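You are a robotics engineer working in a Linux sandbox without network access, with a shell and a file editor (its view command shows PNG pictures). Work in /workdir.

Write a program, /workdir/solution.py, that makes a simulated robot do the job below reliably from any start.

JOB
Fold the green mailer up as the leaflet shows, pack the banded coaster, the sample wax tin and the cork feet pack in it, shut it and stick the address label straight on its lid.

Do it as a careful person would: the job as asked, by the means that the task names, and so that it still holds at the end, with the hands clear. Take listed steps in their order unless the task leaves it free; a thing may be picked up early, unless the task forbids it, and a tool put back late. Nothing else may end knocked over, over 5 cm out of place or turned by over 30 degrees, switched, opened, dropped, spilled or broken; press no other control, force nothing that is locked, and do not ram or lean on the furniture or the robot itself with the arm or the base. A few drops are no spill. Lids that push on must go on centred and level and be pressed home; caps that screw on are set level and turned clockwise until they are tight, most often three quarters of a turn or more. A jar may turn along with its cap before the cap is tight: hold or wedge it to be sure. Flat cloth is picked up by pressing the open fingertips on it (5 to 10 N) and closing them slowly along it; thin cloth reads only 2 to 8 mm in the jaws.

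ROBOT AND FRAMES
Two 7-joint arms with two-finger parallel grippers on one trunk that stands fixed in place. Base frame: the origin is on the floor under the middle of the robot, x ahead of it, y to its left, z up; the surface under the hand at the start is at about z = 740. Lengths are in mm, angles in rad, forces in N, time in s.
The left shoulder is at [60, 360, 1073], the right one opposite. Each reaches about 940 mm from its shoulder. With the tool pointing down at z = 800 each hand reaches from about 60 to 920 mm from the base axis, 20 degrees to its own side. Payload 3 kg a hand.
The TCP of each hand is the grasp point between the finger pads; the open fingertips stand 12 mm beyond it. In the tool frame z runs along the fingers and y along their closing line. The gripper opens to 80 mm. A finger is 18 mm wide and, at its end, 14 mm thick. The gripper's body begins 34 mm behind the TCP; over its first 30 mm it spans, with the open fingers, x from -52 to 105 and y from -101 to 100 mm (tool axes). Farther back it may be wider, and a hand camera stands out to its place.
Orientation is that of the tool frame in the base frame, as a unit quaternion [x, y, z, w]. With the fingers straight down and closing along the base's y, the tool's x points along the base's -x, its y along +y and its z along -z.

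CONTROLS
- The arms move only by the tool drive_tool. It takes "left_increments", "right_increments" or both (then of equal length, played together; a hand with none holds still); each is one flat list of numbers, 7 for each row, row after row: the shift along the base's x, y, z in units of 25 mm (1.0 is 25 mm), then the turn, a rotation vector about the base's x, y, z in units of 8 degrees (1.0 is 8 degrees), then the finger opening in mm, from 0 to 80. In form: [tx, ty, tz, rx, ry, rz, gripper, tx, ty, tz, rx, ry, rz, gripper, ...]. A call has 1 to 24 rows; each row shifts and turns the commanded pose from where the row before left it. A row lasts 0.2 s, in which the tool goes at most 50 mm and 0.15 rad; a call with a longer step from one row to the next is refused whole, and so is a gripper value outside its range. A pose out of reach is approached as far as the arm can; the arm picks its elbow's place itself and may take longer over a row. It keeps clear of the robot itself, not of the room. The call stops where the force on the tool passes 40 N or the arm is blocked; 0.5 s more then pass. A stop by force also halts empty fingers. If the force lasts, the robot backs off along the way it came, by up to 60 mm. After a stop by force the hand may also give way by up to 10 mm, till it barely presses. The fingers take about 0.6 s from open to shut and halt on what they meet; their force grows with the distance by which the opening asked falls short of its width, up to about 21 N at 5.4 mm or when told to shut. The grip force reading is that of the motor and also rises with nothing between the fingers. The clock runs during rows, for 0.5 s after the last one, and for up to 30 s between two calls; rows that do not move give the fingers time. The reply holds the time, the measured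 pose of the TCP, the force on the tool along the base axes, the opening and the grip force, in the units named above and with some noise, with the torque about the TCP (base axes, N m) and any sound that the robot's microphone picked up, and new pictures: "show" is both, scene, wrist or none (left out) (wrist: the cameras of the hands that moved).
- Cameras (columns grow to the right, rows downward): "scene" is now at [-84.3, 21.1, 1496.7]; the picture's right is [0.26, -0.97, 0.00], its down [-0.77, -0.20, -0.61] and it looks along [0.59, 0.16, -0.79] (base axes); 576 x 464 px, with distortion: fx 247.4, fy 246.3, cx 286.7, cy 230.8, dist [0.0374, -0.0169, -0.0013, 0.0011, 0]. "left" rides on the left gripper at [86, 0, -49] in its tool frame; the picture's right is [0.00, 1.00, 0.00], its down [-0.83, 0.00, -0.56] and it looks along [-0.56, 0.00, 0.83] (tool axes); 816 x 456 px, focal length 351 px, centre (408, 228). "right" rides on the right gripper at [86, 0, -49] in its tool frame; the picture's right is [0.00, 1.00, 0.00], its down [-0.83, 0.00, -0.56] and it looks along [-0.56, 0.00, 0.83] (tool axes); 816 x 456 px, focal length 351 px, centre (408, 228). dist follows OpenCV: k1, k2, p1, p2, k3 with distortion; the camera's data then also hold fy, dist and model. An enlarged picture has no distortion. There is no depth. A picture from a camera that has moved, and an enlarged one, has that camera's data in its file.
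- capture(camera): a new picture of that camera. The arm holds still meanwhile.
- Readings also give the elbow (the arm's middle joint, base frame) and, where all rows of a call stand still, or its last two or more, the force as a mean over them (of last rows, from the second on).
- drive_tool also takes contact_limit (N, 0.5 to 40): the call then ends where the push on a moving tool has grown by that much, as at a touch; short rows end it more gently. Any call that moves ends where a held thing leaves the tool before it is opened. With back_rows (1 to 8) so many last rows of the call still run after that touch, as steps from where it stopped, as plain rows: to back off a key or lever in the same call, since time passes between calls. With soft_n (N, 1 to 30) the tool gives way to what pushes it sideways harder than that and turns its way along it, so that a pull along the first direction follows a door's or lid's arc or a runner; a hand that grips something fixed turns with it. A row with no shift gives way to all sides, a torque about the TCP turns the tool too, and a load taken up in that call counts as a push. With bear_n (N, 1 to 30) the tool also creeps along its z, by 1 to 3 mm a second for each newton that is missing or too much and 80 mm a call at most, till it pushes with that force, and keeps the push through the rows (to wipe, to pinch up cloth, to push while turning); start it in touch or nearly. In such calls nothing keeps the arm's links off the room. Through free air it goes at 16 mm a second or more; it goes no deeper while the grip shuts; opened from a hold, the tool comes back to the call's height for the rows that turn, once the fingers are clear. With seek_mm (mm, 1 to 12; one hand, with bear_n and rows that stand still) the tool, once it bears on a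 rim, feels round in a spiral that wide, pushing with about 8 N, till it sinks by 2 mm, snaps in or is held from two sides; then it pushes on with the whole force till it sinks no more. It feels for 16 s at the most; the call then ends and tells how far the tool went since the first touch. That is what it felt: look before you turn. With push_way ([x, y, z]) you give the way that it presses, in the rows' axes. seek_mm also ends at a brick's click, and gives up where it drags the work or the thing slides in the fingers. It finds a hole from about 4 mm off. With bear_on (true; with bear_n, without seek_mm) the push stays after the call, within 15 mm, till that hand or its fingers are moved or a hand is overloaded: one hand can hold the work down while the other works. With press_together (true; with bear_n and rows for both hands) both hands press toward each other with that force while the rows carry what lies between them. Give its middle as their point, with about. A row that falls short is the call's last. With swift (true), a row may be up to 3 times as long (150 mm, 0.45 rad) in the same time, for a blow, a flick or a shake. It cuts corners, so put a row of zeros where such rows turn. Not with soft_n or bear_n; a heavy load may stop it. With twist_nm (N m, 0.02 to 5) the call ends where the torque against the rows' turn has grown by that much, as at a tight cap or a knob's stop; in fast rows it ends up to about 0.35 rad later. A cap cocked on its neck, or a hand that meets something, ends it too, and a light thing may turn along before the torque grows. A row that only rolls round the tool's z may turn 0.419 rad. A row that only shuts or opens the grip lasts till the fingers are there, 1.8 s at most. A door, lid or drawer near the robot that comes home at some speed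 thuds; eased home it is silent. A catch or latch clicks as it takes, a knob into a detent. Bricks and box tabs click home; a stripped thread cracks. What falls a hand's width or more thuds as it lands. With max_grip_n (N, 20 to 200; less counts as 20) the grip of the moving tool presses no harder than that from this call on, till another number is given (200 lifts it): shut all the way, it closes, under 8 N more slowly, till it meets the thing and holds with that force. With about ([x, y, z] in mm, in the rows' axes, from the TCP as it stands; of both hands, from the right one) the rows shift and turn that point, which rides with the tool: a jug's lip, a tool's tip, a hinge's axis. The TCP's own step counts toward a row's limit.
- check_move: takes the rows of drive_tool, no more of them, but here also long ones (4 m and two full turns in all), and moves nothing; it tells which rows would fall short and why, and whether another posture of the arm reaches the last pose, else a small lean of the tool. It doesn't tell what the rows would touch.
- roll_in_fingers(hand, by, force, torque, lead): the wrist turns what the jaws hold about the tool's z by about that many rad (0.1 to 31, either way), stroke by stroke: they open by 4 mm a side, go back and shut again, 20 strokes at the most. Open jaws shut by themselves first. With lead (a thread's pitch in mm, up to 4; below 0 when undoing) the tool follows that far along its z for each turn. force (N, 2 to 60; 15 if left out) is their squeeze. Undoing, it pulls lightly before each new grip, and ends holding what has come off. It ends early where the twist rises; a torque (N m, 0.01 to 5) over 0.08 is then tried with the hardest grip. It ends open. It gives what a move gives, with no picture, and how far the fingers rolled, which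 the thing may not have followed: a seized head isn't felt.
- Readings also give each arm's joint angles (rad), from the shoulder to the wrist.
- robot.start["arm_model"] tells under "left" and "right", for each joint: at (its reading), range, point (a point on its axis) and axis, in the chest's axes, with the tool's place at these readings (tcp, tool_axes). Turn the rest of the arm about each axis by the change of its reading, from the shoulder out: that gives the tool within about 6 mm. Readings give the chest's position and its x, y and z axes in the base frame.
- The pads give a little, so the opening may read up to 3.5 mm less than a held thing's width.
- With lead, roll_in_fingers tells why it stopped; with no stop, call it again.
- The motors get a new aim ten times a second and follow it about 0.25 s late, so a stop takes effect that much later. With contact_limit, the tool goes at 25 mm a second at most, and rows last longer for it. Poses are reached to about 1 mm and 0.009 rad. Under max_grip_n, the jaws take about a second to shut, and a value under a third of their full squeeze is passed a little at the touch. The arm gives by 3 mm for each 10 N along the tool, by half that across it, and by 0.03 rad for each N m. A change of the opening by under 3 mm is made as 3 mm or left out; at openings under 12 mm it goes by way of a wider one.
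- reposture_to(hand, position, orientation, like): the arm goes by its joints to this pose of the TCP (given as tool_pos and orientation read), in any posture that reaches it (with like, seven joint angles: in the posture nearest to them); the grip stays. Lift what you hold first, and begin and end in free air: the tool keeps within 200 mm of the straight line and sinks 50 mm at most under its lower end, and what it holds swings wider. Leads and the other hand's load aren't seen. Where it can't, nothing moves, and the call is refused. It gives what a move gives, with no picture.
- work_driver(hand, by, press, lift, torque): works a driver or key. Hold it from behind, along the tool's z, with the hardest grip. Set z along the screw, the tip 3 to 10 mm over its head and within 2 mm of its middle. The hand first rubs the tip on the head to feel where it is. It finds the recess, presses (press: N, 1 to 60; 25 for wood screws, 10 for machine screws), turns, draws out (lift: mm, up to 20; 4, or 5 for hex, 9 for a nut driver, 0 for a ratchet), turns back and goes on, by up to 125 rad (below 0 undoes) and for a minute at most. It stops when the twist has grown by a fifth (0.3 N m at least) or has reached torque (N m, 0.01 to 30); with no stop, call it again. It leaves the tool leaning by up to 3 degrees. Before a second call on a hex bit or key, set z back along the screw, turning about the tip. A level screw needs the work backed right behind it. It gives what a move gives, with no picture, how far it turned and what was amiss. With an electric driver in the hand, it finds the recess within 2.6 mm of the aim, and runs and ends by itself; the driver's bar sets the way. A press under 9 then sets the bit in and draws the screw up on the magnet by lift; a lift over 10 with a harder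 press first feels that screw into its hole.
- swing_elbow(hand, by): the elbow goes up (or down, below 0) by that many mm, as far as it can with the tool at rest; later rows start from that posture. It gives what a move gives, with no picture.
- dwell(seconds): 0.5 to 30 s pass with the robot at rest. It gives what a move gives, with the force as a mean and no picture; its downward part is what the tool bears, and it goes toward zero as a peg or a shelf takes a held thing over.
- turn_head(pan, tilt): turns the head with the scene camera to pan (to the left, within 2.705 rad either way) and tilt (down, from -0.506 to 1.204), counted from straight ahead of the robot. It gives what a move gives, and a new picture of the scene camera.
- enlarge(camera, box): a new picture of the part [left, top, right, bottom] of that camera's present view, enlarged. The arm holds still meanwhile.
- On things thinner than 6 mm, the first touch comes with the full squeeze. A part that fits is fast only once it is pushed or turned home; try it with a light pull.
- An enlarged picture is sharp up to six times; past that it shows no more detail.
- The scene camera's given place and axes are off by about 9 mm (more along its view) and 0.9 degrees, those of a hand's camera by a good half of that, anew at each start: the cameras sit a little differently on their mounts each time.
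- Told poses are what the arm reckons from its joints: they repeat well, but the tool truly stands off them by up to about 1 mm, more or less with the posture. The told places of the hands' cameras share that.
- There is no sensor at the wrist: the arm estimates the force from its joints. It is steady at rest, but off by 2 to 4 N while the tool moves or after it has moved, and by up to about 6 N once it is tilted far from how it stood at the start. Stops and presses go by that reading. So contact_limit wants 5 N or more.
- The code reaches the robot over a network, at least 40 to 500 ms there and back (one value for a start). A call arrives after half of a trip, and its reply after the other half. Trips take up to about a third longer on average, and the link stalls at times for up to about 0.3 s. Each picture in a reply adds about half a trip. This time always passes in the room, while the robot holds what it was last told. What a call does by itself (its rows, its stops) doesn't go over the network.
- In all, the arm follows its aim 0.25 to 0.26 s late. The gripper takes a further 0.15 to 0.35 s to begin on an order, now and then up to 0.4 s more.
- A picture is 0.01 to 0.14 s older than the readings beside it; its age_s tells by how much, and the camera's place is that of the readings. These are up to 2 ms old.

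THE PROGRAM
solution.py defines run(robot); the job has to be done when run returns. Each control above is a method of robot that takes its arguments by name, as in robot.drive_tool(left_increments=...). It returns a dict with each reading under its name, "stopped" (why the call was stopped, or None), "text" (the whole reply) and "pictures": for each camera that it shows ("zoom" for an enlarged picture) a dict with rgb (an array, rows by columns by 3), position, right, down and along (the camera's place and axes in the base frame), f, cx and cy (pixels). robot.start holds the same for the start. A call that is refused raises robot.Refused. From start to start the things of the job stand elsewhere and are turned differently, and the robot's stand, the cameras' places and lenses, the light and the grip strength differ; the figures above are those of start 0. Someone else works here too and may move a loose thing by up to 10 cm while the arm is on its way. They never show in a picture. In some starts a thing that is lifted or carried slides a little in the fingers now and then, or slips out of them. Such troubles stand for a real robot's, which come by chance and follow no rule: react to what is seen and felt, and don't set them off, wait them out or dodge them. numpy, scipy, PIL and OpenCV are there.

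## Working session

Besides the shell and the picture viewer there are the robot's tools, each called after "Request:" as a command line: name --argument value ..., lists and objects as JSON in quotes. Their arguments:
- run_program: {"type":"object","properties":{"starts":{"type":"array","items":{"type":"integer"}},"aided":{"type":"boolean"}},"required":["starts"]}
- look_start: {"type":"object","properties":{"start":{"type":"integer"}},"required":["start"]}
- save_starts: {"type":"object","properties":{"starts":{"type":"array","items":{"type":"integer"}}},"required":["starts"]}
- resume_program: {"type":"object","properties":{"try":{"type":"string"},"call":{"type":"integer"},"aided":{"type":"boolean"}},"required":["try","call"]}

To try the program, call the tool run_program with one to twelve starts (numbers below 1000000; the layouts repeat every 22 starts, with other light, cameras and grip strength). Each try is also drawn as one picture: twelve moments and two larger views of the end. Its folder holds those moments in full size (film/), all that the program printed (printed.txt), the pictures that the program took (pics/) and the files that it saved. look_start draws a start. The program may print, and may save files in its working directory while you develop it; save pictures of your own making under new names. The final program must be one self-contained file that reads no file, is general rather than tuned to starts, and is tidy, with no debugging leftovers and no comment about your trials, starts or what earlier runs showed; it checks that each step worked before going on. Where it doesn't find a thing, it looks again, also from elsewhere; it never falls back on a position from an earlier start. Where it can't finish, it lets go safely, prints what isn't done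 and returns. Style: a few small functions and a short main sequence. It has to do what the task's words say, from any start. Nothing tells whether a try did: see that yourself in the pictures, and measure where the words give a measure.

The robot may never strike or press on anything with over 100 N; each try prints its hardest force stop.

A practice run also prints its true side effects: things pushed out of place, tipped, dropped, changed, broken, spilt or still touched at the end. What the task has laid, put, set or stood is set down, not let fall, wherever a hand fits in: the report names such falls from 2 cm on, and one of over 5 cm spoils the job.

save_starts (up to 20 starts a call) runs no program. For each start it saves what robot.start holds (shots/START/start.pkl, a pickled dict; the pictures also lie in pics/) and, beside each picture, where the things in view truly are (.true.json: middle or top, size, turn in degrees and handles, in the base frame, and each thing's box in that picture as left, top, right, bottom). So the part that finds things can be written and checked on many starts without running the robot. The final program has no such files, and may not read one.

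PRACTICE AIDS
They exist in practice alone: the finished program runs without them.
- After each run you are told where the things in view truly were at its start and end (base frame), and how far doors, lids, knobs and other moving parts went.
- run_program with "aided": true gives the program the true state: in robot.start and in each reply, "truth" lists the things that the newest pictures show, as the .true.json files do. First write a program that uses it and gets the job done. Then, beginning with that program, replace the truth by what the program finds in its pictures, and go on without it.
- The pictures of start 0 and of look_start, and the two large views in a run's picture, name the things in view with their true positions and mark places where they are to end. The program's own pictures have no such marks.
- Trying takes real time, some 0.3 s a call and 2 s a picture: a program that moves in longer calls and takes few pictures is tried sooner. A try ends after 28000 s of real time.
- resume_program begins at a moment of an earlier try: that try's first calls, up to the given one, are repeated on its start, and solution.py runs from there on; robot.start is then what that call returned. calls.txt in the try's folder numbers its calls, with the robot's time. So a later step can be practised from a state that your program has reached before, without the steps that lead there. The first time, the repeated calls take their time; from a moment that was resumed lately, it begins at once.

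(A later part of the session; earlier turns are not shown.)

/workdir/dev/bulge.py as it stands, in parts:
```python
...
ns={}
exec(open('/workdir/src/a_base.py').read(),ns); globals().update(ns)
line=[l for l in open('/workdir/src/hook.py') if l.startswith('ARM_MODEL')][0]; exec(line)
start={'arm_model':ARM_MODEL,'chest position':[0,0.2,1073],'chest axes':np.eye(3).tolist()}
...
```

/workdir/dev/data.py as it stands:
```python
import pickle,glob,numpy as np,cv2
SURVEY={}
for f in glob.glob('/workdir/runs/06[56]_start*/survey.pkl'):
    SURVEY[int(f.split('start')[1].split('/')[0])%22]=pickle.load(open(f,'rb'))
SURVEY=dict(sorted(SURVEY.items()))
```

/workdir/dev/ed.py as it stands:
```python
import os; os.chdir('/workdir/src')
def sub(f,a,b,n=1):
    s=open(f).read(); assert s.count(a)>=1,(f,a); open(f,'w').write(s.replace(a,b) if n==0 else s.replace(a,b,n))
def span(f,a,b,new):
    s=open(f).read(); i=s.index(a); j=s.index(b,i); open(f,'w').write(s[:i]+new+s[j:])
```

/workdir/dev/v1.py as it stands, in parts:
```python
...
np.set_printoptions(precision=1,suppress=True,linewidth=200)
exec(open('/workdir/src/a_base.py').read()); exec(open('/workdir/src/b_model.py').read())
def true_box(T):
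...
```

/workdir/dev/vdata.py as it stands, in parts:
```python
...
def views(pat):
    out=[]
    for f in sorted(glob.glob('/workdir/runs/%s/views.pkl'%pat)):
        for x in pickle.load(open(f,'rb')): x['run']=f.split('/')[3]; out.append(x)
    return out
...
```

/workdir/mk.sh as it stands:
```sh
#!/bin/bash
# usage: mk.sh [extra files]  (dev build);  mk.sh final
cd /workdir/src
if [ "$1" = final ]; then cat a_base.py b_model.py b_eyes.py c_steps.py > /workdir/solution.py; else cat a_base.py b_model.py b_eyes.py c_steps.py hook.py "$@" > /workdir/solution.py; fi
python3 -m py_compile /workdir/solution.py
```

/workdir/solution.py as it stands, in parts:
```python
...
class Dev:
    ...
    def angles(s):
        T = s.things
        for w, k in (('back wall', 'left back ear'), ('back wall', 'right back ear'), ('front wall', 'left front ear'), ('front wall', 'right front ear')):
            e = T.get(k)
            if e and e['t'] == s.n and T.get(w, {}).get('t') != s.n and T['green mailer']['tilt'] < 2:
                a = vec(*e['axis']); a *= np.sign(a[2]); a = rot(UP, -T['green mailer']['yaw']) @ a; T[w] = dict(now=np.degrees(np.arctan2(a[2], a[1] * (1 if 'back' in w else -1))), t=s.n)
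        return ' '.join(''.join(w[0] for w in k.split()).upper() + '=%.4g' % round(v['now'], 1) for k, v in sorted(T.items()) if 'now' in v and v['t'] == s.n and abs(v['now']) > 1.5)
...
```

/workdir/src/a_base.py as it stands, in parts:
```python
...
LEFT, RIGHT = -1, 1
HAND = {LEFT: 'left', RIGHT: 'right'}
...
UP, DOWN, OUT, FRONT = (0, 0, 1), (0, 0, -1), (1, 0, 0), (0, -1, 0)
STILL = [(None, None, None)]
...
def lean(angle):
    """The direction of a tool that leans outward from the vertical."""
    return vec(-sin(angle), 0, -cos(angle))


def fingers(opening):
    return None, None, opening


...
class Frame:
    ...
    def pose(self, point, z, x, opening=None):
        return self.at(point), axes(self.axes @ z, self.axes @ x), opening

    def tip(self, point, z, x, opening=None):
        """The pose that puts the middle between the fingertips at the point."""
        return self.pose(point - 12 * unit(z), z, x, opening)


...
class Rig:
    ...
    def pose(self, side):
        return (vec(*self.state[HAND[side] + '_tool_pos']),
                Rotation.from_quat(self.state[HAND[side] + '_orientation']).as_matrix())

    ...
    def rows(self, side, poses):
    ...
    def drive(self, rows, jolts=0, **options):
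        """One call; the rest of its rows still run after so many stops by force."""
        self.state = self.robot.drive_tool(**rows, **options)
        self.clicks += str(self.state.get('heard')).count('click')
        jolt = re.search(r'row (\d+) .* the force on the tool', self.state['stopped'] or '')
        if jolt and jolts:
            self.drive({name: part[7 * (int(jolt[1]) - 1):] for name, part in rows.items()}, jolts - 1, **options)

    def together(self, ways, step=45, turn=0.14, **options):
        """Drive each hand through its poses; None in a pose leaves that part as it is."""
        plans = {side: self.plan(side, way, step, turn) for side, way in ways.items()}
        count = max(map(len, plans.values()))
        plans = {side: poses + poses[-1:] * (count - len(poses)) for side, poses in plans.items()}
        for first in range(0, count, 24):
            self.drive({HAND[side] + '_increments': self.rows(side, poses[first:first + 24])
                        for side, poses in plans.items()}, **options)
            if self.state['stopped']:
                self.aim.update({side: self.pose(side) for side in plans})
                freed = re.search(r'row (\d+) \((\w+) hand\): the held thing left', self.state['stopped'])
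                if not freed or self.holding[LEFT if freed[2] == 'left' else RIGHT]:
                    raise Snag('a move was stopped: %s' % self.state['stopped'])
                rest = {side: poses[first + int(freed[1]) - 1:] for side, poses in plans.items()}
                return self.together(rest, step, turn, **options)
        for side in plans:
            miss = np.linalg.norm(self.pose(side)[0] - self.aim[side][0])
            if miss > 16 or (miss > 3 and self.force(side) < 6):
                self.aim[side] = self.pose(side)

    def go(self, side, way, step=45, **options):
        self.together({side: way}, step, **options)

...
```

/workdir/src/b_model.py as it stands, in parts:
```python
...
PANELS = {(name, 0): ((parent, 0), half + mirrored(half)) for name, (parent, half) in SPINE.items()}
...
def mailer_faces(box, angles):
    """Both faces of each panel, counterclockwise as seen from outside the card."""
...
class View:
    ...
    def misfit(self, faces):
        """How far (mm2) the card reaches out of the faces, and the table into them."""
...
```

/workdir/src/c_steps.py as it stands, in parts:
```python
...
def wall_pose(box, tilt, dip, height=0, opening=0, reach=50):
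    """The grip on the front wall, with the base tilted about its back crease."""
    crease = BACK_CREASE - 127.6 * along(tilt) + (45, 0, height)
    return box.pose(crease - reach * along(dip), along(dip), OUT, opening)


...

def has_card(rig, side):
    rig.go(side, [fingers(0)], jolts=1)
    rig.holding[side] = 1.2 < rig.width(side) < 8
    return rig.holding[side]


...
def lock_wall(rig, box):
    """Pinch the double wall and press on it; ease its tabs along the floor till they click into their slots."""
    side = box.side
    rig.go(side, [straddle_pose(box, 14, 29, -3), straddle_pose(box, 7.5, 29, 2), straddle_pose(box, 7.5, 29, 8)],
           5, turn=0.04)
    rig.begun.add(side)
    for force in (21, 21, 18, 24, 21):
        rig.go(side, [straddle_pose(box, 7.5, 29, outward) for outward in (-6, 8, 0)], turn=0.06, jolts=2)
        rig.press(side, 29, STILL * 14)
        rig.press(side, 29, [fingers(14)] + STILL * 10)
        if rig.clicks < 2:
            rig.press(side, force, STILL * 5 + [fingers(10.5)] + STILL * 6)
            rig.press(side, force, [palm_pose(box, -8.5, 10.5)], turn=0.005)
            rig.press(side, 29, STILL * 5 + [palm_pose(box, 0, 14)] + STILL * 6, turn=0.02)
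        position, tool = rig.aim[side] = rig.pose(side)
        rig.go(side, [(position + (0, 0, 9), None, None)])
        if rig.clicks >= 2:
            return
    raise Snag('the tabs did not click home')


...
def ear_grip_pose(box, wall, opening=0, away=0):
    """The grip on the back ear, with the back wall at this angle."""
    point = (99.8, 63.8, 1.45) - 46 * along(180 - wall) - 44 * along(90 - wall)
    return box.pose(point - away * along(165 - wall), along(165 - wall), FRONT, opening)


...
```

```bash
cd /workdir; cat src/hook.py src/full.py src/w.py src/t.py; cat log.sh res.sh mock.sh
```

```text
import sys, pickle, os
from PIL import Image
np.set_printoptions(precision=1, suppress=True, linewidth=200)
class Dev:
    """stands between the program and the robot: logs, keeps truth and pictures"""
    def __init__(s, robot):
        s.robot = robot; s.Refused = robot.Refused; s.mock = getattr(robot, 'mock', 0) is True; s.calls = 0; s.n = 0; s.things = {}; s.views = []; s.zs = 0; s.pics = []; s.box = None
        s.log = open('log.txt', 'w', buffering=1); sys.stdout = s.log
        s.start = robot.start
        if 'time' not in s.start: s.start = dict(robot.dwell(seconds=0.5)); s.calls = 1
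        s.start = dict(s.start, arm_model=robot.start.get('arm_model') or ARM_MODEL); s.r = s.start; s.note(s.start)
    def note(s, r):
        s.n += 1
        if 'time' in r: s.r = r
        for x in r.get('truth') or []: s.things[x['name'].replace('green mailer ', '')] = dict(x, t=s.n)
    def where(s):
        f = sys._getframe(2); out = []
        while f and f.f_code.co_name not in ('run', '_run', 'main'):
            if 'self' not in f.f_locals and 's' not in f.f_locals and f.f_code.co_name not in ('attempt', '<lambda>', 'work', 'g', 'resumed'): out.append((f.f_code.co_name, f.f_lineno - f.f_code.co_firstlineno))
            f = f.f_back
        return out
    def __getattr__(s, name):
        def call(**kw):
            w = s.where(); tag = '/'.join(n for n, _ in w[::-1][:2]) + (':%d' % w[::-1][:2][-1][1] if w else '')
            if s.mock: s.robot.tag = tag
            try: r = getattr(s.robot, name)(**kw)
            except s.Refused as e: print('REFUSED', tag, name, str(e)[:120], np.round(kw.get('like', 0), 2).tolist()); raise
            s.calls += 1; s.note(r)
            if name == 'turn_head': s.scene = r['pictures']['scene']
            if name in ('capture', 'enlarge'): s.pics.append((kw['camera'], list(r['pictures'].values())[0]))
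            if name in ('drive_tool', 'reposture_to'):
                extra = [l[:170] for l in r['text'].split('\n') if l and not l.startswith(('time', 'left_', 'right_', 'chest', 'head', 'left joints', 'right joints', 'stops so', 'truth'))]
                if extra: print('#%d NOTE' % s.calls, tag, extra)
                if not s.mock:
                    k = s.calls; watch = name == 'drive_tool' and (r['stopped'] or any(n in WATCH for n, _ in w))
                    if watch: s.snap('scene')
                    print('%s%d' % ('#' if watch else '~', k), tag, s.line(watch), '\t', r['left_joint angles'], r['right_joint angles'])
                    if watch and EYES and EYES.box and (r['stopped'] or any(n in ZOOM or '%s:%d' % (n, l) in ZOOM for n, l in w)): s.zoom(tag)
            return r
        return call
    def line(s, truth=True):
        r = s.r; M = s.box.turn if s.box else np.eye(3); out = ''
        if truth:
            t = s.things.get('green mailer', {})
            out = '| ' + s.angles() + ' | %s %s %s%s' % ([int(x) for x in t.get('centre', [])], t.get('yaw'), t.get('tilt'), '' if t.get('t') == s.n else '?')
        return out + ''.join(' %s %s %s' % (h[0].upper(), (M.T @ r[h + '_contact_force']).round().astype(int), r[h + '_grip_width']) for h in HAND.values())
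    def angles(s):
        T = s.things
        for w, k in (('back wall', 'left back ear'), ('back wall', 'right back ear'), ('front wall', 'left front ear'), ('front wall', 'right front ear')):
            e = T.get(k)
            if e and e['t'] == s.n and T.get(w, {}).get('t') != s.n and T['green mailer']['tilt'] < 2:
                a = vec(*e['axis']); a *= np.sign(a[2]); a = rot(UP, -T['green mailer']['yaw']) @ a; T[w] = dict(now=np.degrees(np.arctan2(a[2], a[1] * (1 if 'back' in w else -1))), t=s.n)
        return ' '.join(''.join(w[0] for w in k.split()).upper() + '=%.4g' % round(v['now'], 1) for k, v in sorted(T.items()) if 'now' in v and v['t'] == s.n and abs(v['now']) > 1.5)
    def snap(s, cam, box=None):
        r = s.robot.enlarge(camera=cam, box=box) if box else s.robot.capture(camera=cam); s.calls += 1; s.note(r)
        if cam == 'scene' and not box: s.scene = r['pictures'][cam]
        return r['pictures']['zoom' if box else cam]
    def window(s, half):
        p = s.scene; d = EYES.box.origin + (30, 0, 50) - p['position']; z = d @ p['along']
        x, y = p['cx'] + p['f'] * (d @ p['right']) / z, p['cy'] + p['f'] * (d @ p['down']) / z
        return [int(x - half * 1.24), int(y - half), int(x + half * 1.24), int(y + half)]
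    def zoom(s, name):
        im = s.snap('scene', s.window(75))['rgb'].copy(); s.zs += 1; cv2.putText(im, name, (5, 22), 0, 0.6, (255, 255, 0), 2); Image.fromarray(im).save('z%02d.png' % s.zs)
    def true_box(s, prior):
        T = {k: v for k, v in s.things.items() if s.mock or v['t'] > s.fresh}; A = []; B = []; t = T.get('green mailer'); yaw = t['yaw'] if t else None
        if t and t['tilt'] < 3: A.append((0, 0)); B.append(t['centre'][:2])
        for k, a in {'left outer wall': (-103.2, 0), 'right outer wall': (103.2, 0), 'front wall': (0, -63.8), 'back wall': (0, 63.8)}.items():
            if 'pivot' in T.get(k, {}): A.append(a); B.append(T[k]['pivot'][:2])
        if len(A) < 2 and yaw is None or not A: return None
        A = np.array(A, float); B = np.array(B, float); a = A - A.mean(0); b = B - B.mean(0)
        if len(A) > 1:
            y = np.degrees(np.arctan2((a[:, 0] * b[:, 1] - a[:, 1] * b[:, 0]).sum(), (a * b).sum())); yaw = y if yaw is None else np.clip(y, yaw - 0.5, yaw + 0.5)
        s.box = Frame.flat(*(B.mean(0) - rot(UP, yaw)[:2, :2] @ A.mean(0)), yaw)
        return s.box
EYES = None; TRIES = 3; RESUME = None
NAME = {k: (('', 'right ', 'left ')[k[1]] + dict(base='base', front='front wall', back='back wall', lid='lid', tuck='tuck flap', front_ear='front ear', back_ear='back ear', outer='outer wall', top='wall top', inner='inner wall', wing='lid wing')[k[0]]) for k in PANELS}
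def state_of(e): return dict(errors={k: v.round(3).tolist() for k, v in e.errors.items()}, box=e.box and [*map(float, e.box.origin[:2].round(2)), round(float(e.box.yaw), 2)], angles={k: round(float(v), 1) for k, v in e.angles.items()}, table=e.table and [round(float(x)) for x in e.table[:2]])
def spy(name):
    f = getattr(Eyes, name)
    def g(e, *a, **kw):
        D = DEV; SCORES.clear(); D.pics = []; D.fresh = n0 = D.n; k = D.calls; before = state_of(e); w = D.where(); tag = '/'.join(n for n, _ in w[::-1][:2]); res = None; text = ''
        try: res = f(e, *a, **kw); return res
        finally:
            T = {a: b for a, b in D.things.items() if b['t'] > n0}
            if name == 'locate':
                t = D.true_box(None); D.box = e.box; text = 'at %s ' % state_of(e)['box']
                if t: text += 'err %s ' % np.r_[t.local(e.box.origin)[:2], e.box.yaw - t.yaw]
                text += 'mis %.0f ' % View(D.pics[0][1], 'scene', e.errors).misfit(mailer_faces(e.box, e.seen))
                for c in PANELS:
                    tr = T.get(NAME[c], {}).get('now')
                    if (abs(e.seen[c]) > 3 or abs(tr or 0) > 3) and not (abs(e.seen[c] - 90) < 4 and abs((tr or 90) - 90) < 3 and c[0] not in ('wing', 'lid', 'tuck', 'front', 'back')): text += ''.join(w[0] for w in NAME[c].split()).upper() + ('=%.0f' % e.seen[c] if tr is None else '%.0f' % tr + ('(%.0f)' % e.seen[c] if abs(tr - e.seen[c]) > 3 else '')) + ' '
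            elif name == 'lies_inside': text = '%s %s' % (a[0], res)
            elif name == 'label_on_lid': text = str(res and np.array(res))
            elif res is not None:
                res = res[0] if name == 'find' else res
                t = T.get(dict(coaster='coaster stand', tin='sample wax tin', cork='cork feet pack', label='address label')[a[0]]); text = '%s %s %.0f' % (a[0], res.origin[:2], res.yaw)
                if t: text += ' err %s %.1f' % (res.origin[:2] - t['centre'][:2], (res.yaw - t['yaw'] + 45) % 90 - 45)
            print('@%d' % k, tag, name, text, '' if name == 'locate' else 'score %s' % np.round(SCORES, 2).tolist())
            D.views.append(dict(call=k, fn=name, args=[x if not isinstance(x, Frame) else [*x.origin[:2], x.yaw] for x in a], kw=kw, before=before, where=w, things=T, r={a: b for a, b in D.r.items() if a not in ('pictures', 'truth', 'text')},
                pics=[(c, dict(p, rgb=cv2.imencode('.png', p['rgb'])[1])) for c, p in D.pics]))
            pickle.dump(D.views, open('views.pkl', 'wb'))
    setattr(Eyes, name, g)
for _n in ('locate', 'find', 'refine', 'lies_inside', 'label_on_lid'): spy(_n)
SCORES = []; _spot = spot
def spot(*a):
    r = _spot(*a); SCORES.append(r[1]); return r
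_best_grip = best_grip
def best_grip(rig, eyes, name, place, view):
    g = _best_grip(rig, eyes, name, place, view); p = grip_poses(place, g)[1]; print('GRIP', name, g[1:5], 'z', (100 * p[1][:, 2]).round(), 'x', (100 * p[1][:, 0]).round(), 'crowd %.0f' % eyes.crowding(p)); return g
_attempt = attempt
def attempt(rig, eyes, step, details):
    global EYES
    EYES = eyes; k = [i for i, x in enumerate(STEPS) if x[1] is step and list(x[2:]) == list(details)][0]; count = [0]
    print('STEP %d call %d t=%.0f' % (k, DEV.calls, DEV.r['time']), step.__name__, '\t', state_of(eyes))
    def work(*a):
        count[0] += 1
        try: return step(*a)
        except Snag as e:
            if eyes.box: DEV.snap('scene'); print('SNAG', DEV.calls, e, DEV.line()); DEV.zoom('snag')
            if count[0] >= TRIES: raise Quit()
            raise
    return _attempt(rig, eyes, step if step is survey else work, details)
class Quit(Exception): pass
def PREP(rig, e, S, k):
    if k > 1:
        e.chart()
        if S.get('table'): e.table = e.table._replace(front=S['table'][0], back=S['table'][1])
def resumed(robot):
    global EYES
    k, S = RESUME; rig = Rig(robot); EYES = e = Eyes(rig)
    e.errors.update({a: vec(*b) for a, b in S['errors'].items()}); e.box = Frame.flat(*S['box']); e.angles = {**e.angles, **S['angles']}; e.seen = dict(e.angles); PREP(rig, e, S, k)
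    for _, step, *details in STEPS[k:]:
        if not attempt(rig, e, step, details): return
_run = run
def run(robot):
    global DEV
    DEV = Dev(robot)
    try: (main if 'main' in globals() else resumed if RESUME else _run)(DEV)
    except Quit: pass
    print('END t=%.0f calls=%d' % (DEV.r['time'], DEV.calls))
WATCH = ZOOM = ()
ARM_MODEL={'left': {'at': [0.02251, -0.51714, -0.01833, 2.57995, -0.01012, 1.07896, 0.01187], 'range': [[-2.86234, 2.86234], [-1.72788, 1.72788], [-2.86234, 2.86234], [0.10472, 3.03687], [-2.86234, 2.86234], [-0.57596, 3.12414], [-3.64774, 2.07694]], 'point': [[60.0, 360.0, 0.0], [60.0, 360.0, 0.0], [-96.2, 363.5, 274.7], [-24.5, 363.4, 315.5], [352.9, 359.9, 206.8], [352.9, 359.9, 206.8], [440.9, 358.9, 99.7]], 'axis': [[0.0, 0.0, -1.0], [0.0225, 0.9997, 0.0], [0.4942, -0.0111, -0.8693], [0.0066, 0.9999, -0.009], [-0.8813, 0.0101, 0.4724], [0.0113, 0.9999, -0.0001], [0.0001, 0.0001, 1.0]], 'slides': [False, False, False, False, False, False, False], 'tcp': [440.9, 358.9, -0.3], 'tool_axes': [[-1.0, -0.0005, 0.0001], [-0.0005, 1.0, -0.0001], [-0.0001, -0.0001, -1.0]]}, 'right': {'at': [0.40823, 0.44733, 0.08133, 1.41564, -0.03665, 1.28002, 0.49236], 'range': [[-2.86234, 2.86234], [-1.72788, 1.72788], [-2.86234, 2.86234], [0.10472, 3.03687], [-2.86234, 2.86234], [-0.57596, 3.12414], [-3.64774, 2.07694]], 'point': [[60.0, -360.0, 0.0], [60.0, -360.0, 0.0], [185.4, -305.7, 284.9], [250.8, -270.1, 249.3], [597.3, -87.8, 218.3], [597.3, -87.8, 218.3], [674.9, -46.2, 111.3]], 'axis': [[0.0, 0.0, 1.0], [-0.3971, 0.9178, 0.0], [0.397, 0.1717, 0.9016], [-0.4629, 0.8857, 0.0351], [0.8444, 0.4527, -0.2866], [-0.4725, 0.8813, 0.0], [0.0, 0.0, -1.0]], 'slides': [False, False, False, False, False, False, False], 'tcp': [674.9, -46.2, 11.3], 'tool_axes': [[-1.0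, 0.0002, 0.0], [0.0002, 1.0, 0.0], [0.0, 0.0, -1.0]]}}
TRIES = 9
_press = Rig.press
def _p(self, side, force, *a, **k):
    _press(self, side, force, *a, **k)
    if sys._getframe(1).f_code.co_name == 'shut': print('GAP %.1f' % (self.pose(RIGHT)[0][2] - push_pose(EYES.box, 0)[0][2]))
Rig.press = _p
_li = Eyes.lies_inside
def _l(e, name):
    n0 = DEV.n; r = _li(e, name)
    print('INSIDE', {k.split()[-2]: e.box.local(vec(*v['centre'])).round().tolist() for k, v in DEV.things.items() if v['t'] > n0 and k in ('banded coaster', 'sample wax tin', 'cork feet pack')})
    return r
Eyes.lies_inside = _l
_take = take_label
def take_label(rig, eyes):
    p = _take(rig, eyes); print('PINCH', tuple(p)); return p
TRIES = 1
WATCH = ()
TRIES = 3
def main(robot):
    global EYES
    rig = Rig(robot); EYES = e = Eyes(rig)
    for _, step, *details in STEPS[:2]:
        if not attempt(rig, e, step, details): return
    side = RIGHT; rnd = np.random.default_rng(int(e.box.origin[0] * 100))
    rig.enter(side, [hold_pose(e.box.on(side), 78, 50, h) for h in (70, 0)]); box = e.locate().on(side)
    for k in range(66):
        style = 'ABC'[k % 3]; b = box.moved((rnd.uniform(-6, 3), rnd.uniform(-4, 4), rnd.uniform(-0.7, 0.7)), rnd.uniform(-1, 1))
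        try:
            rig.go(side, [hold_pose(b, 78, 50)] + STILL, 20)
            t0 = rig.state['time']; rows = {'A': [0], 'B': [30, 18, 12, 0], 'C': [0]}[style]
            r = robot.drive_tool(right_increments=[x for o in rows for x in (0, 0, 0, 0, 0, 0, o)], max_grip_n=20 if style == 'C' else 200)
            jolt = bool(r['stopped']); w = r['right_grip_width']; f = r['right_contact_force']
            rig.state = robot.drive_tool(right_increments=[x for o in (12, 26, 50) for x in (0, 0, 0, 0, 0, 0, o)], max_grip_n=200); rig.opening[side] = 50
            rig.aim[side] = rig.pose(side) if jolt else rig.aim[side]; text = ''
            if jolt or w < 2.35 or k % 11 == 10:
                DEV.fresh = DEV.n; DEV.snap('scene'); text = DEV.line(); fw = DEV.things.get('front wall', {}).get('now', 0)
                if jolt: Image.fromarray(DEV.snap('right')['rgb']).save('z%02d.png' % k)
                if fw > 74: text += ' STUCK'
            print('TRIAL', k, style, 'JOLT' if jolt else 'ok', w, np.round(f), '%.1f' % (r['time'] - t0), text)
            if 'STUCK' in text or not 1 < w < 9 and not jolt: break
        except Snag as x: print('TRIAL', k, x); break
#!/bin/bash
# log.sh [n-th last runs] [width] [pattern]
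for d in $(ls -d /workdir/runs/* | tail -${1:-1}); do echo $d; grep -v '^~' $d/log.txt | cut -f1 | grep -E "${3:-.}" | sed -E 's/prepare_side/prep/g; s/raise_walls/rw/g; s/first_wall/w1/g; s/second_wall/w2/g; s/crease_/c_/g' | cut -c1-${2:-200}; done
#!/bin/bash
# res.sh RUNDIR-prefix STEP [extra]: dev build that resumes at that step; prints the call
d=$(ls -d /workdir/runs/$1* | head -1); l=$(grep "^STEP $2 " $d/log.txt | tail -1)
echo "RESUME = ($2, $(echo "$l" | cut -f2))" > /workdir/src/r.py; shift; shift; /workdir/mk.sh w.py r.py "$@"
n=$(grep '^END' $d/log.txt | sed -E 's/.*calls=//'); c=$(echo "$l" | cut -d' ' -f4); t=$(tail -1 $d/calls.txt | cut -d' ' -f1)
echo $(basename $d) call $((c + t - n))
#!/bin/bash
# mock.sh layouts|all steps
OMP_NUM_THREADS=1 python3 /workdir/dev/mock.py "${1:-all}" $2 | sed -E 's/prepare_side\/?//g; s/raise_walls\/?//g; s/first_wall\/?//g; s/second_wall\/?//g; s/crease_/c_/g' | grep -v '^$'
```

```bash
cd /workdir; ls runs | tail -30 | tr '\n' ' '; d=$(ls -d runs/151* | head -1); ls $d; tail -20 $d/calls.txt | cut -c1-250; grep TRIAL $d/log.txt | head -12; grep -n "max_grip" dev/mock.py | head
```

```text
145_start176 145_start177 145_start178 145_start179 145_start180 145_start181 146_start179 147_start181 148_start12 148_start13 148_start14 148_start15 148_start16 148_start17 148_start18 148_start182 148_start184 148_start19 148_start20 148_start21 149_start182 150_start182 151_start132 151_start178 151_start181 151_start182 151_start200 151_start201 151_start202 151_start203 calls.txt
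film
film.png
log.txt
pics
printed.txt
solution.py
views.pkl
z01.png
z02.png
z10.png
z38.png
291 538.4 s drive_tool
292 540.5 s drive_tool
293 541.6 s drive_tool
294 543.9 s drive_tool
295 546.0 s drive_tool
296 546.2 s capture
297 547.5 s drive_tool
298 550.4 s drive_tool
299 552.5 s drive_tool
300 553.7 s drive_tool
301 555.4 s drive_tool
302 557.3 s drive_tool
303 557.5 s capture
304 558.7 s drive_tool
305 561.0 s drive_tool
306 563.0 s drive_tool
307 564.1 s drive_tool
308 567.8 s drive_tool
309 570.3 s drive_tool
310 570.5 s capture
TRIAL 0 A ok 2.6 [ 0. -1.  6.] 1.5 
TRIAL 1 B ok 2.6 [1. 1. 4.] 2.3 
TRIAL 2 C ok 2.6 [ 1. -1.  6.] 3.5 
TRIAL 3 A ok 2.4 [1. 1. 1.] 1.5 
TRIAL 4 B ok 2.6 [1. 1. 5.] 2.2 
TRIAL 5 C ok 2.9 [ 1. -1.  6.] 3.9 
TRIAL 6 A ok 2.6 [-0. -1.  1.] 1.6 
TRIAL 7 B ok 2.6 [ 2. -1.  6.] 1.9 
TRIAL 8 C ok 2.9 [ 0. -1.  3.] 3.8 
TRIAL 9 A ok 2.6 [ 1. -2.  8.] 1.7 
TRIAL 10 B JOLT 4.0 [-0. -1.  1.] 1.9 | BW=60.4 FW=64.3 | [466, 105, 741] -100.0 0 L [ 1  0 -2] 0.0 R [1 1 1] 49.9
TRIAL 11 C ok 2.9 [-0. -1.  3.] 3.6 
```

```bash
cd /workdir; grep -h -E 'TRIAL.*(JOLT|STUCK)' runs/151*/log.txt | cut -c1-170; echo; grep -n -B1 -A6 'hold_front' runs/148_start182/log.txt | cut -f1 | cut -c1-150 | tail -42
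```

```text
TRIAL 10 B JOLT 4.0 [-0. -1.  1.] 1.9 | BW=60.4 FW=64.3 | [466, 105, 741] -100.0 0 L [ 1  0 -2] 0.0 R [1 1 1] 49.9
TRIAL 38 C JOLT 2.6 [-1.  0.  1.] 2.8 | BW=59.7 FW=64.3 | [464, 91, 741] -98.0 0 L [-1  0  0] 0.0 R [0 0 0] 49.7
TRIAL 19 B JOLT 2.2 [-1.  1.  4.] 2.3 | BW=62.5 FW=79.1 | [445, -28, 744] -94.0 2 L [0 0 0] 0.0 R [-1 -1  1] 50.2 STUCK
TRIAL 19 B ok 2.3 [ 2.  2. -1.] 1.8 | BW=61.6 FW=78 | [500, 17, 744] -90.0 2 L [1 0 1] 0.0 R [-2  1 -1] 50.2 STUCK
TRIAL 64 B JOLT 2.4 [-1. -1. -1.] 2.1 | BW=62.5 FW=66.7 | [494, -107, 741] -89.0 0 L [ 0 -1  0] 0.0 R [ 0 -1 -2] 49.6

88-STEP 2 call 98 t=172 fold_ears 
89:~99 fold_ears/hold_front:2  L [ 2 -1  0] 0.0 R [ 1  1 -1] 56.1 
90:~100 fold_ears/hold_front:2  L [ 1 -1 -1] 0.0 R [ 0  1 -1] 50.0 
91:@100 fold_ears/hold_front locate at [432.89, -6.24, -93.57] mis 0 FW=66 BW=64  
92:~103 fold_ears/hold_front:4  L [ 1  0 -1] 0.0 R [1 0 0] 50.0 
93:#104 NOTE fold_ears/hold_front:5 ['stopped in row 1 (right hand): the force on the tool passed its limit at 40 N (the readings are from after the s
94:#104 fold_ears/hold_front:5 |  | [] None None? L [ 1 -1  0] 0.0 R [-2  0  0] 2.3 
95:~107 fold_ears/hold_front:5  L [ 1 -1  0] 0.0 R [-2  0  0] 2.3 
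96-@107 fold_ears locate at [433.05, -6.75, -93.93] mis 343 FW=78 BW=63  
97-~110 fold_ears/tip_up:2  L [ 1 -1  0] 0.0 R [ 0  1 -1] 2.3 
98-~111 fold_ears/crease_ears:14  L [1 0 0] 0.0 R [-1  0  0] 2.4 
99-~112 fold_ears/crease_ears:14  L [ 0 -1  0] 0.0 R [0 0 0] 2.4 
100-~113 fold_ears/crease_ears:15  L [-1  0  1] 0.0 R [ 0  0 -3] 2.3 
101-~115 fold_ears/crease_ears:15  L [ 0 -1 -1] 0.0 R [ 0  1 -2] 2.3 
```

```bash
cd /workdir; cp -r src src_bak8; python3 - <<'E'
import sys; sys.path.insert(0,'/workdir/dev')
from ed import sub
A='/workdir/src/a_base.py'; C='/workdir/src/c_steps.py'; H='/workdir/src/hook.py'
sub(A,"""            self.drive({HAND[side] + '_increments': self.rows(side, poses[first:first + 24])
                        for side, poses in plans.items()}, **options)
""","""            rows = {HAND[side] + '_increments': self.rows(side, poses[first:first + 24])
                    for side, poses in plans.items()}
            self.drive(rows, max_grip_n=20 if any(map(self.holding.get, plans)) else 200, **options)
""")
sub(C,"""def has_card(rig, side):
    rig.go(side, [fingers(0)], jolts=1)
""","""def has_card(rig, side):
    rig.holding[side] = True  # makes the jaws shut gently
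    rig.go(side, [fingers(0)], jolts=1)
""")
sub(H,"""' %s %s %s' % (h[0].upper(), (M.T @ r[h + '_contact_force']).round().astype(int), r[h + '_grip_width'])""","""' %s %s %s/%.0f' % (h[0].upper(), (M.T @ r[h + '_contact_force']).round().astype(int), r[h + '_grip_width'], r.get(h + '_grasp_force', 0))""")
E
./mk.sh final; awk 'length>120 {print FILENAME": "FNR": "length}' solution.py; python3 -m pyflakes solution.py 2>&1 | head; wc solution.py; ./mock.sh "0,6" | tail -20
```

```text
solution.py: 585: 124
solution.py: 722: 122
solution.py: 971: 121
solution.py: 1196: 123
python3.13: No module named pyflakes
 1659  9758 76432 solution.py
L0 (419,160,-96) (469,120,-99) coaster t0 p24 r0 (434,160,-99) (479,80,-93) 3.fold_ears/hold_front:2> l:r 286; 3.fold_ears/c_ears:16> r:leaf/body 2; 3.fold_ears/c_ears:17> r:leaf/body 2; 3.fold_ears/leave_front:4> l:r 284; 3.fold_ears/leave_front:6> l:r 285; 4.c_flap/hold_front:2> l:r 286; 4.c_flap/leave_front:4> l:r 284; 4.c_flap/leave_front:6> l:r 285; 5.close_side/:1> l:r 293; 7.pack/pick:6> l:r 296; 7.pack/pick:7> l:r 297; 7.pack/pick:13> l:r 297; 7.pack/pick:14> l:r 298; 7.pack/put_coaster:20> l:card/body 4; 9.pack/put_flat:13> l:card/f+ 4; 11.c_lid/hold_front:2> l:r 298; 11.c_lid/c_wing:5> r:leaf/body 8; 13.stick_label/lay_label:10> l:r 283
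L6 (426,77,-90) (426,-3,-93) tin t-60 p24 r0 (391,47,-93) (516,47,-90) 3.fold_ears/c_ears:17> r:leaf/body 9; 7.pack/put_coaster:20> l:card/wrist -1; 8.pack/pick:6> l:r 298; 8.pack/pick:13> l:r 299; 8.pack/pick:14> l:r 285; 9.pack/put_flat:13> l:card/f+ 4
```

```bash
cd /workdir; for n in 585 722 971 1196; do sed -n ${n}p solution.py; done; cat > dev/unused.py <<'E'
import ast,re,sys
src=open('/workdir/solution.py').read(); t=ast.parse(src)
names=[]
for n in ast.walk(t):
    if isinstance(n,(ast.FunctionDef,ast.ClassDef)): names.append(n.name)
for n in t.body:
    if isinstance(n,ast.Assign):
        for x in ast.walk(n.targets[0]):
            if isinstance(x,ast.Name): names.append(x.id)
    if isinstance(n,(ast.Import,ast.ImportFrom)): names+= [a.asname or a.name for a in n.names]
for nm in names:
    if len(re.findall(r'\b'+nm+r'\b',src))<2: print('unused',nm)
for f in ast.walk(t):
    if isinstance(f,ast.FunctionDef):
        loads={x.id for x in ast.walk(f) if isinstance(x,ast.Name) and isinstance(x.ctx,ast.Load)}
        for x in ast.walk(f):
            if isinstance(x,ast.Name) and isinstance(x.ctx,ast.Store) and x.id not in loads and x.id!='_': print(f.name,'unused local',x.id)
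        for a in f.args.args:
            if a.arg not in loads and a.arg!='self': print(f.name,'unused arg',a.arg)
attrs={x.attr for x in ast.walk(t) if isinstance(x,ast.Attribute) and isinstance(x.ctx,ast.Store)}
for a in attrs:
    if len(re.findall(r'\b'+a+r'\b',src))<2: print('unused attr',a)
fs=sorted(((f.end_lineno-f.lineno+1,f.name) for f in ast.walk(t) if isinstance(f,ast.FunctionDef)),reverse=True); print(len(fs),fs[:10])
E
python3 dev/unused.py
```

```text
    spread = np.r_[10, 10, 3, [0.01 if calibrate else 2 if key in loose else 0.8 if angles[key] else 0.4 for key in PANELS]]
            fits += [(views[0].misfit(mailer_faces(*option)) + bias, option) for option, bias in ((fit, 0), (guess, 200))]
    rig.go(RIGHT, [wall_pose(box, *point) for point in ((15, 60), (30, 60), (45, 60), (60, 64), (75, 72), (90, 80))], 11)
    rig.go(side, [fingers(22)] + STILL + [ear_grip_pose(box, 91, 22, 50), box.tip((170, -20, 170), lean(8), FRONT, 0)], 20)
lock_wall unused local tool
175 [(32, 'fit_mailer'), (32, 'edges'), (24, 'locate'), (23, 'search'), (23, 'best_grip'), (22, 'survey'), (22, 'put_coaster'), (21, 'crease_lid'), (21, 'best_place'), (20, 'together')]
```

```bash
cd /workdir; python3 - <<'E'
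import sys; sys.path.insert(0,'/workdir/dev')
from ed import sub
A='/workdir/src/a_base.py'; C='/workdir/src/c_steps.py'; M='/workdir/src/b_model.py'; Y='/workdir/src/b_eyes.py'
sub(M,"""    spread = np.r_[10, 10, 3, [0.01 if calibrate else 2 if key in loose else 0.8 if angles[key] else 0.4 for key in PANELS]]
""","""    play = [0.01 if calibrate else 2 if key in loose else 0.8 if angles[key] else 0.4 for key in PANELS]
    spread = np.r_[10, 10, 3, play]
""")
sub(Y,"""            fits += [(views[0].misfit(mailer_faces(*option)) + bias, option) for option, bias in ((fit, 0), (guess, 200))]
""","""            fits += [(views[0].misfit(mailer_faces(*option)) + bias, option)
                     for option, bias in ((fit, 0), (guess, 200))]
""")
sub(C,"""    rig.go(RIGHT, [wall_pose(box, *point) for point in ((15, 60), (30, 60), (45, 60), (60, 64), (75, 72), (90, 80))], 11)
""","""    forth = (15, 60), (30, 60), (45, 60), (60, 64), (75, 72), (90, 80)
    rig.go(RIGHT, [wall_pose(box, *point) for point in forth], 11)
""")
sub(C,"""    rig.go(side, [fingers(22)] + STILL + [ear_grip_pose(box, 91, 22, 50), box.tip((170, -20, 170), lean(8), FRONT, 0)], 20)
""","""    away = [ear_grip_pose(box, 91, 22, 50), box.tip((170, -20, 170), lean(8), FRONT, 0)]
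    rig.go(side, [fingers(22)] + STILL + away, 20)
""")
sub(C,"""        position, tool = rig.aim[side] = rig.pose(side)
        rig.go(side, [(position + (0, 0, 9), None, None)])""","""        position, _ = rig.aim[side] = rig.pose(side)
        rig.go(side, [(position + (0, 0, 9), None, None)])""")
E
./mk.sh final; awk 'length>120 {print FILENAME": "FNR": "length}' solution.py; ./mk.sh w.py full.py
```

```text
(no output)
```

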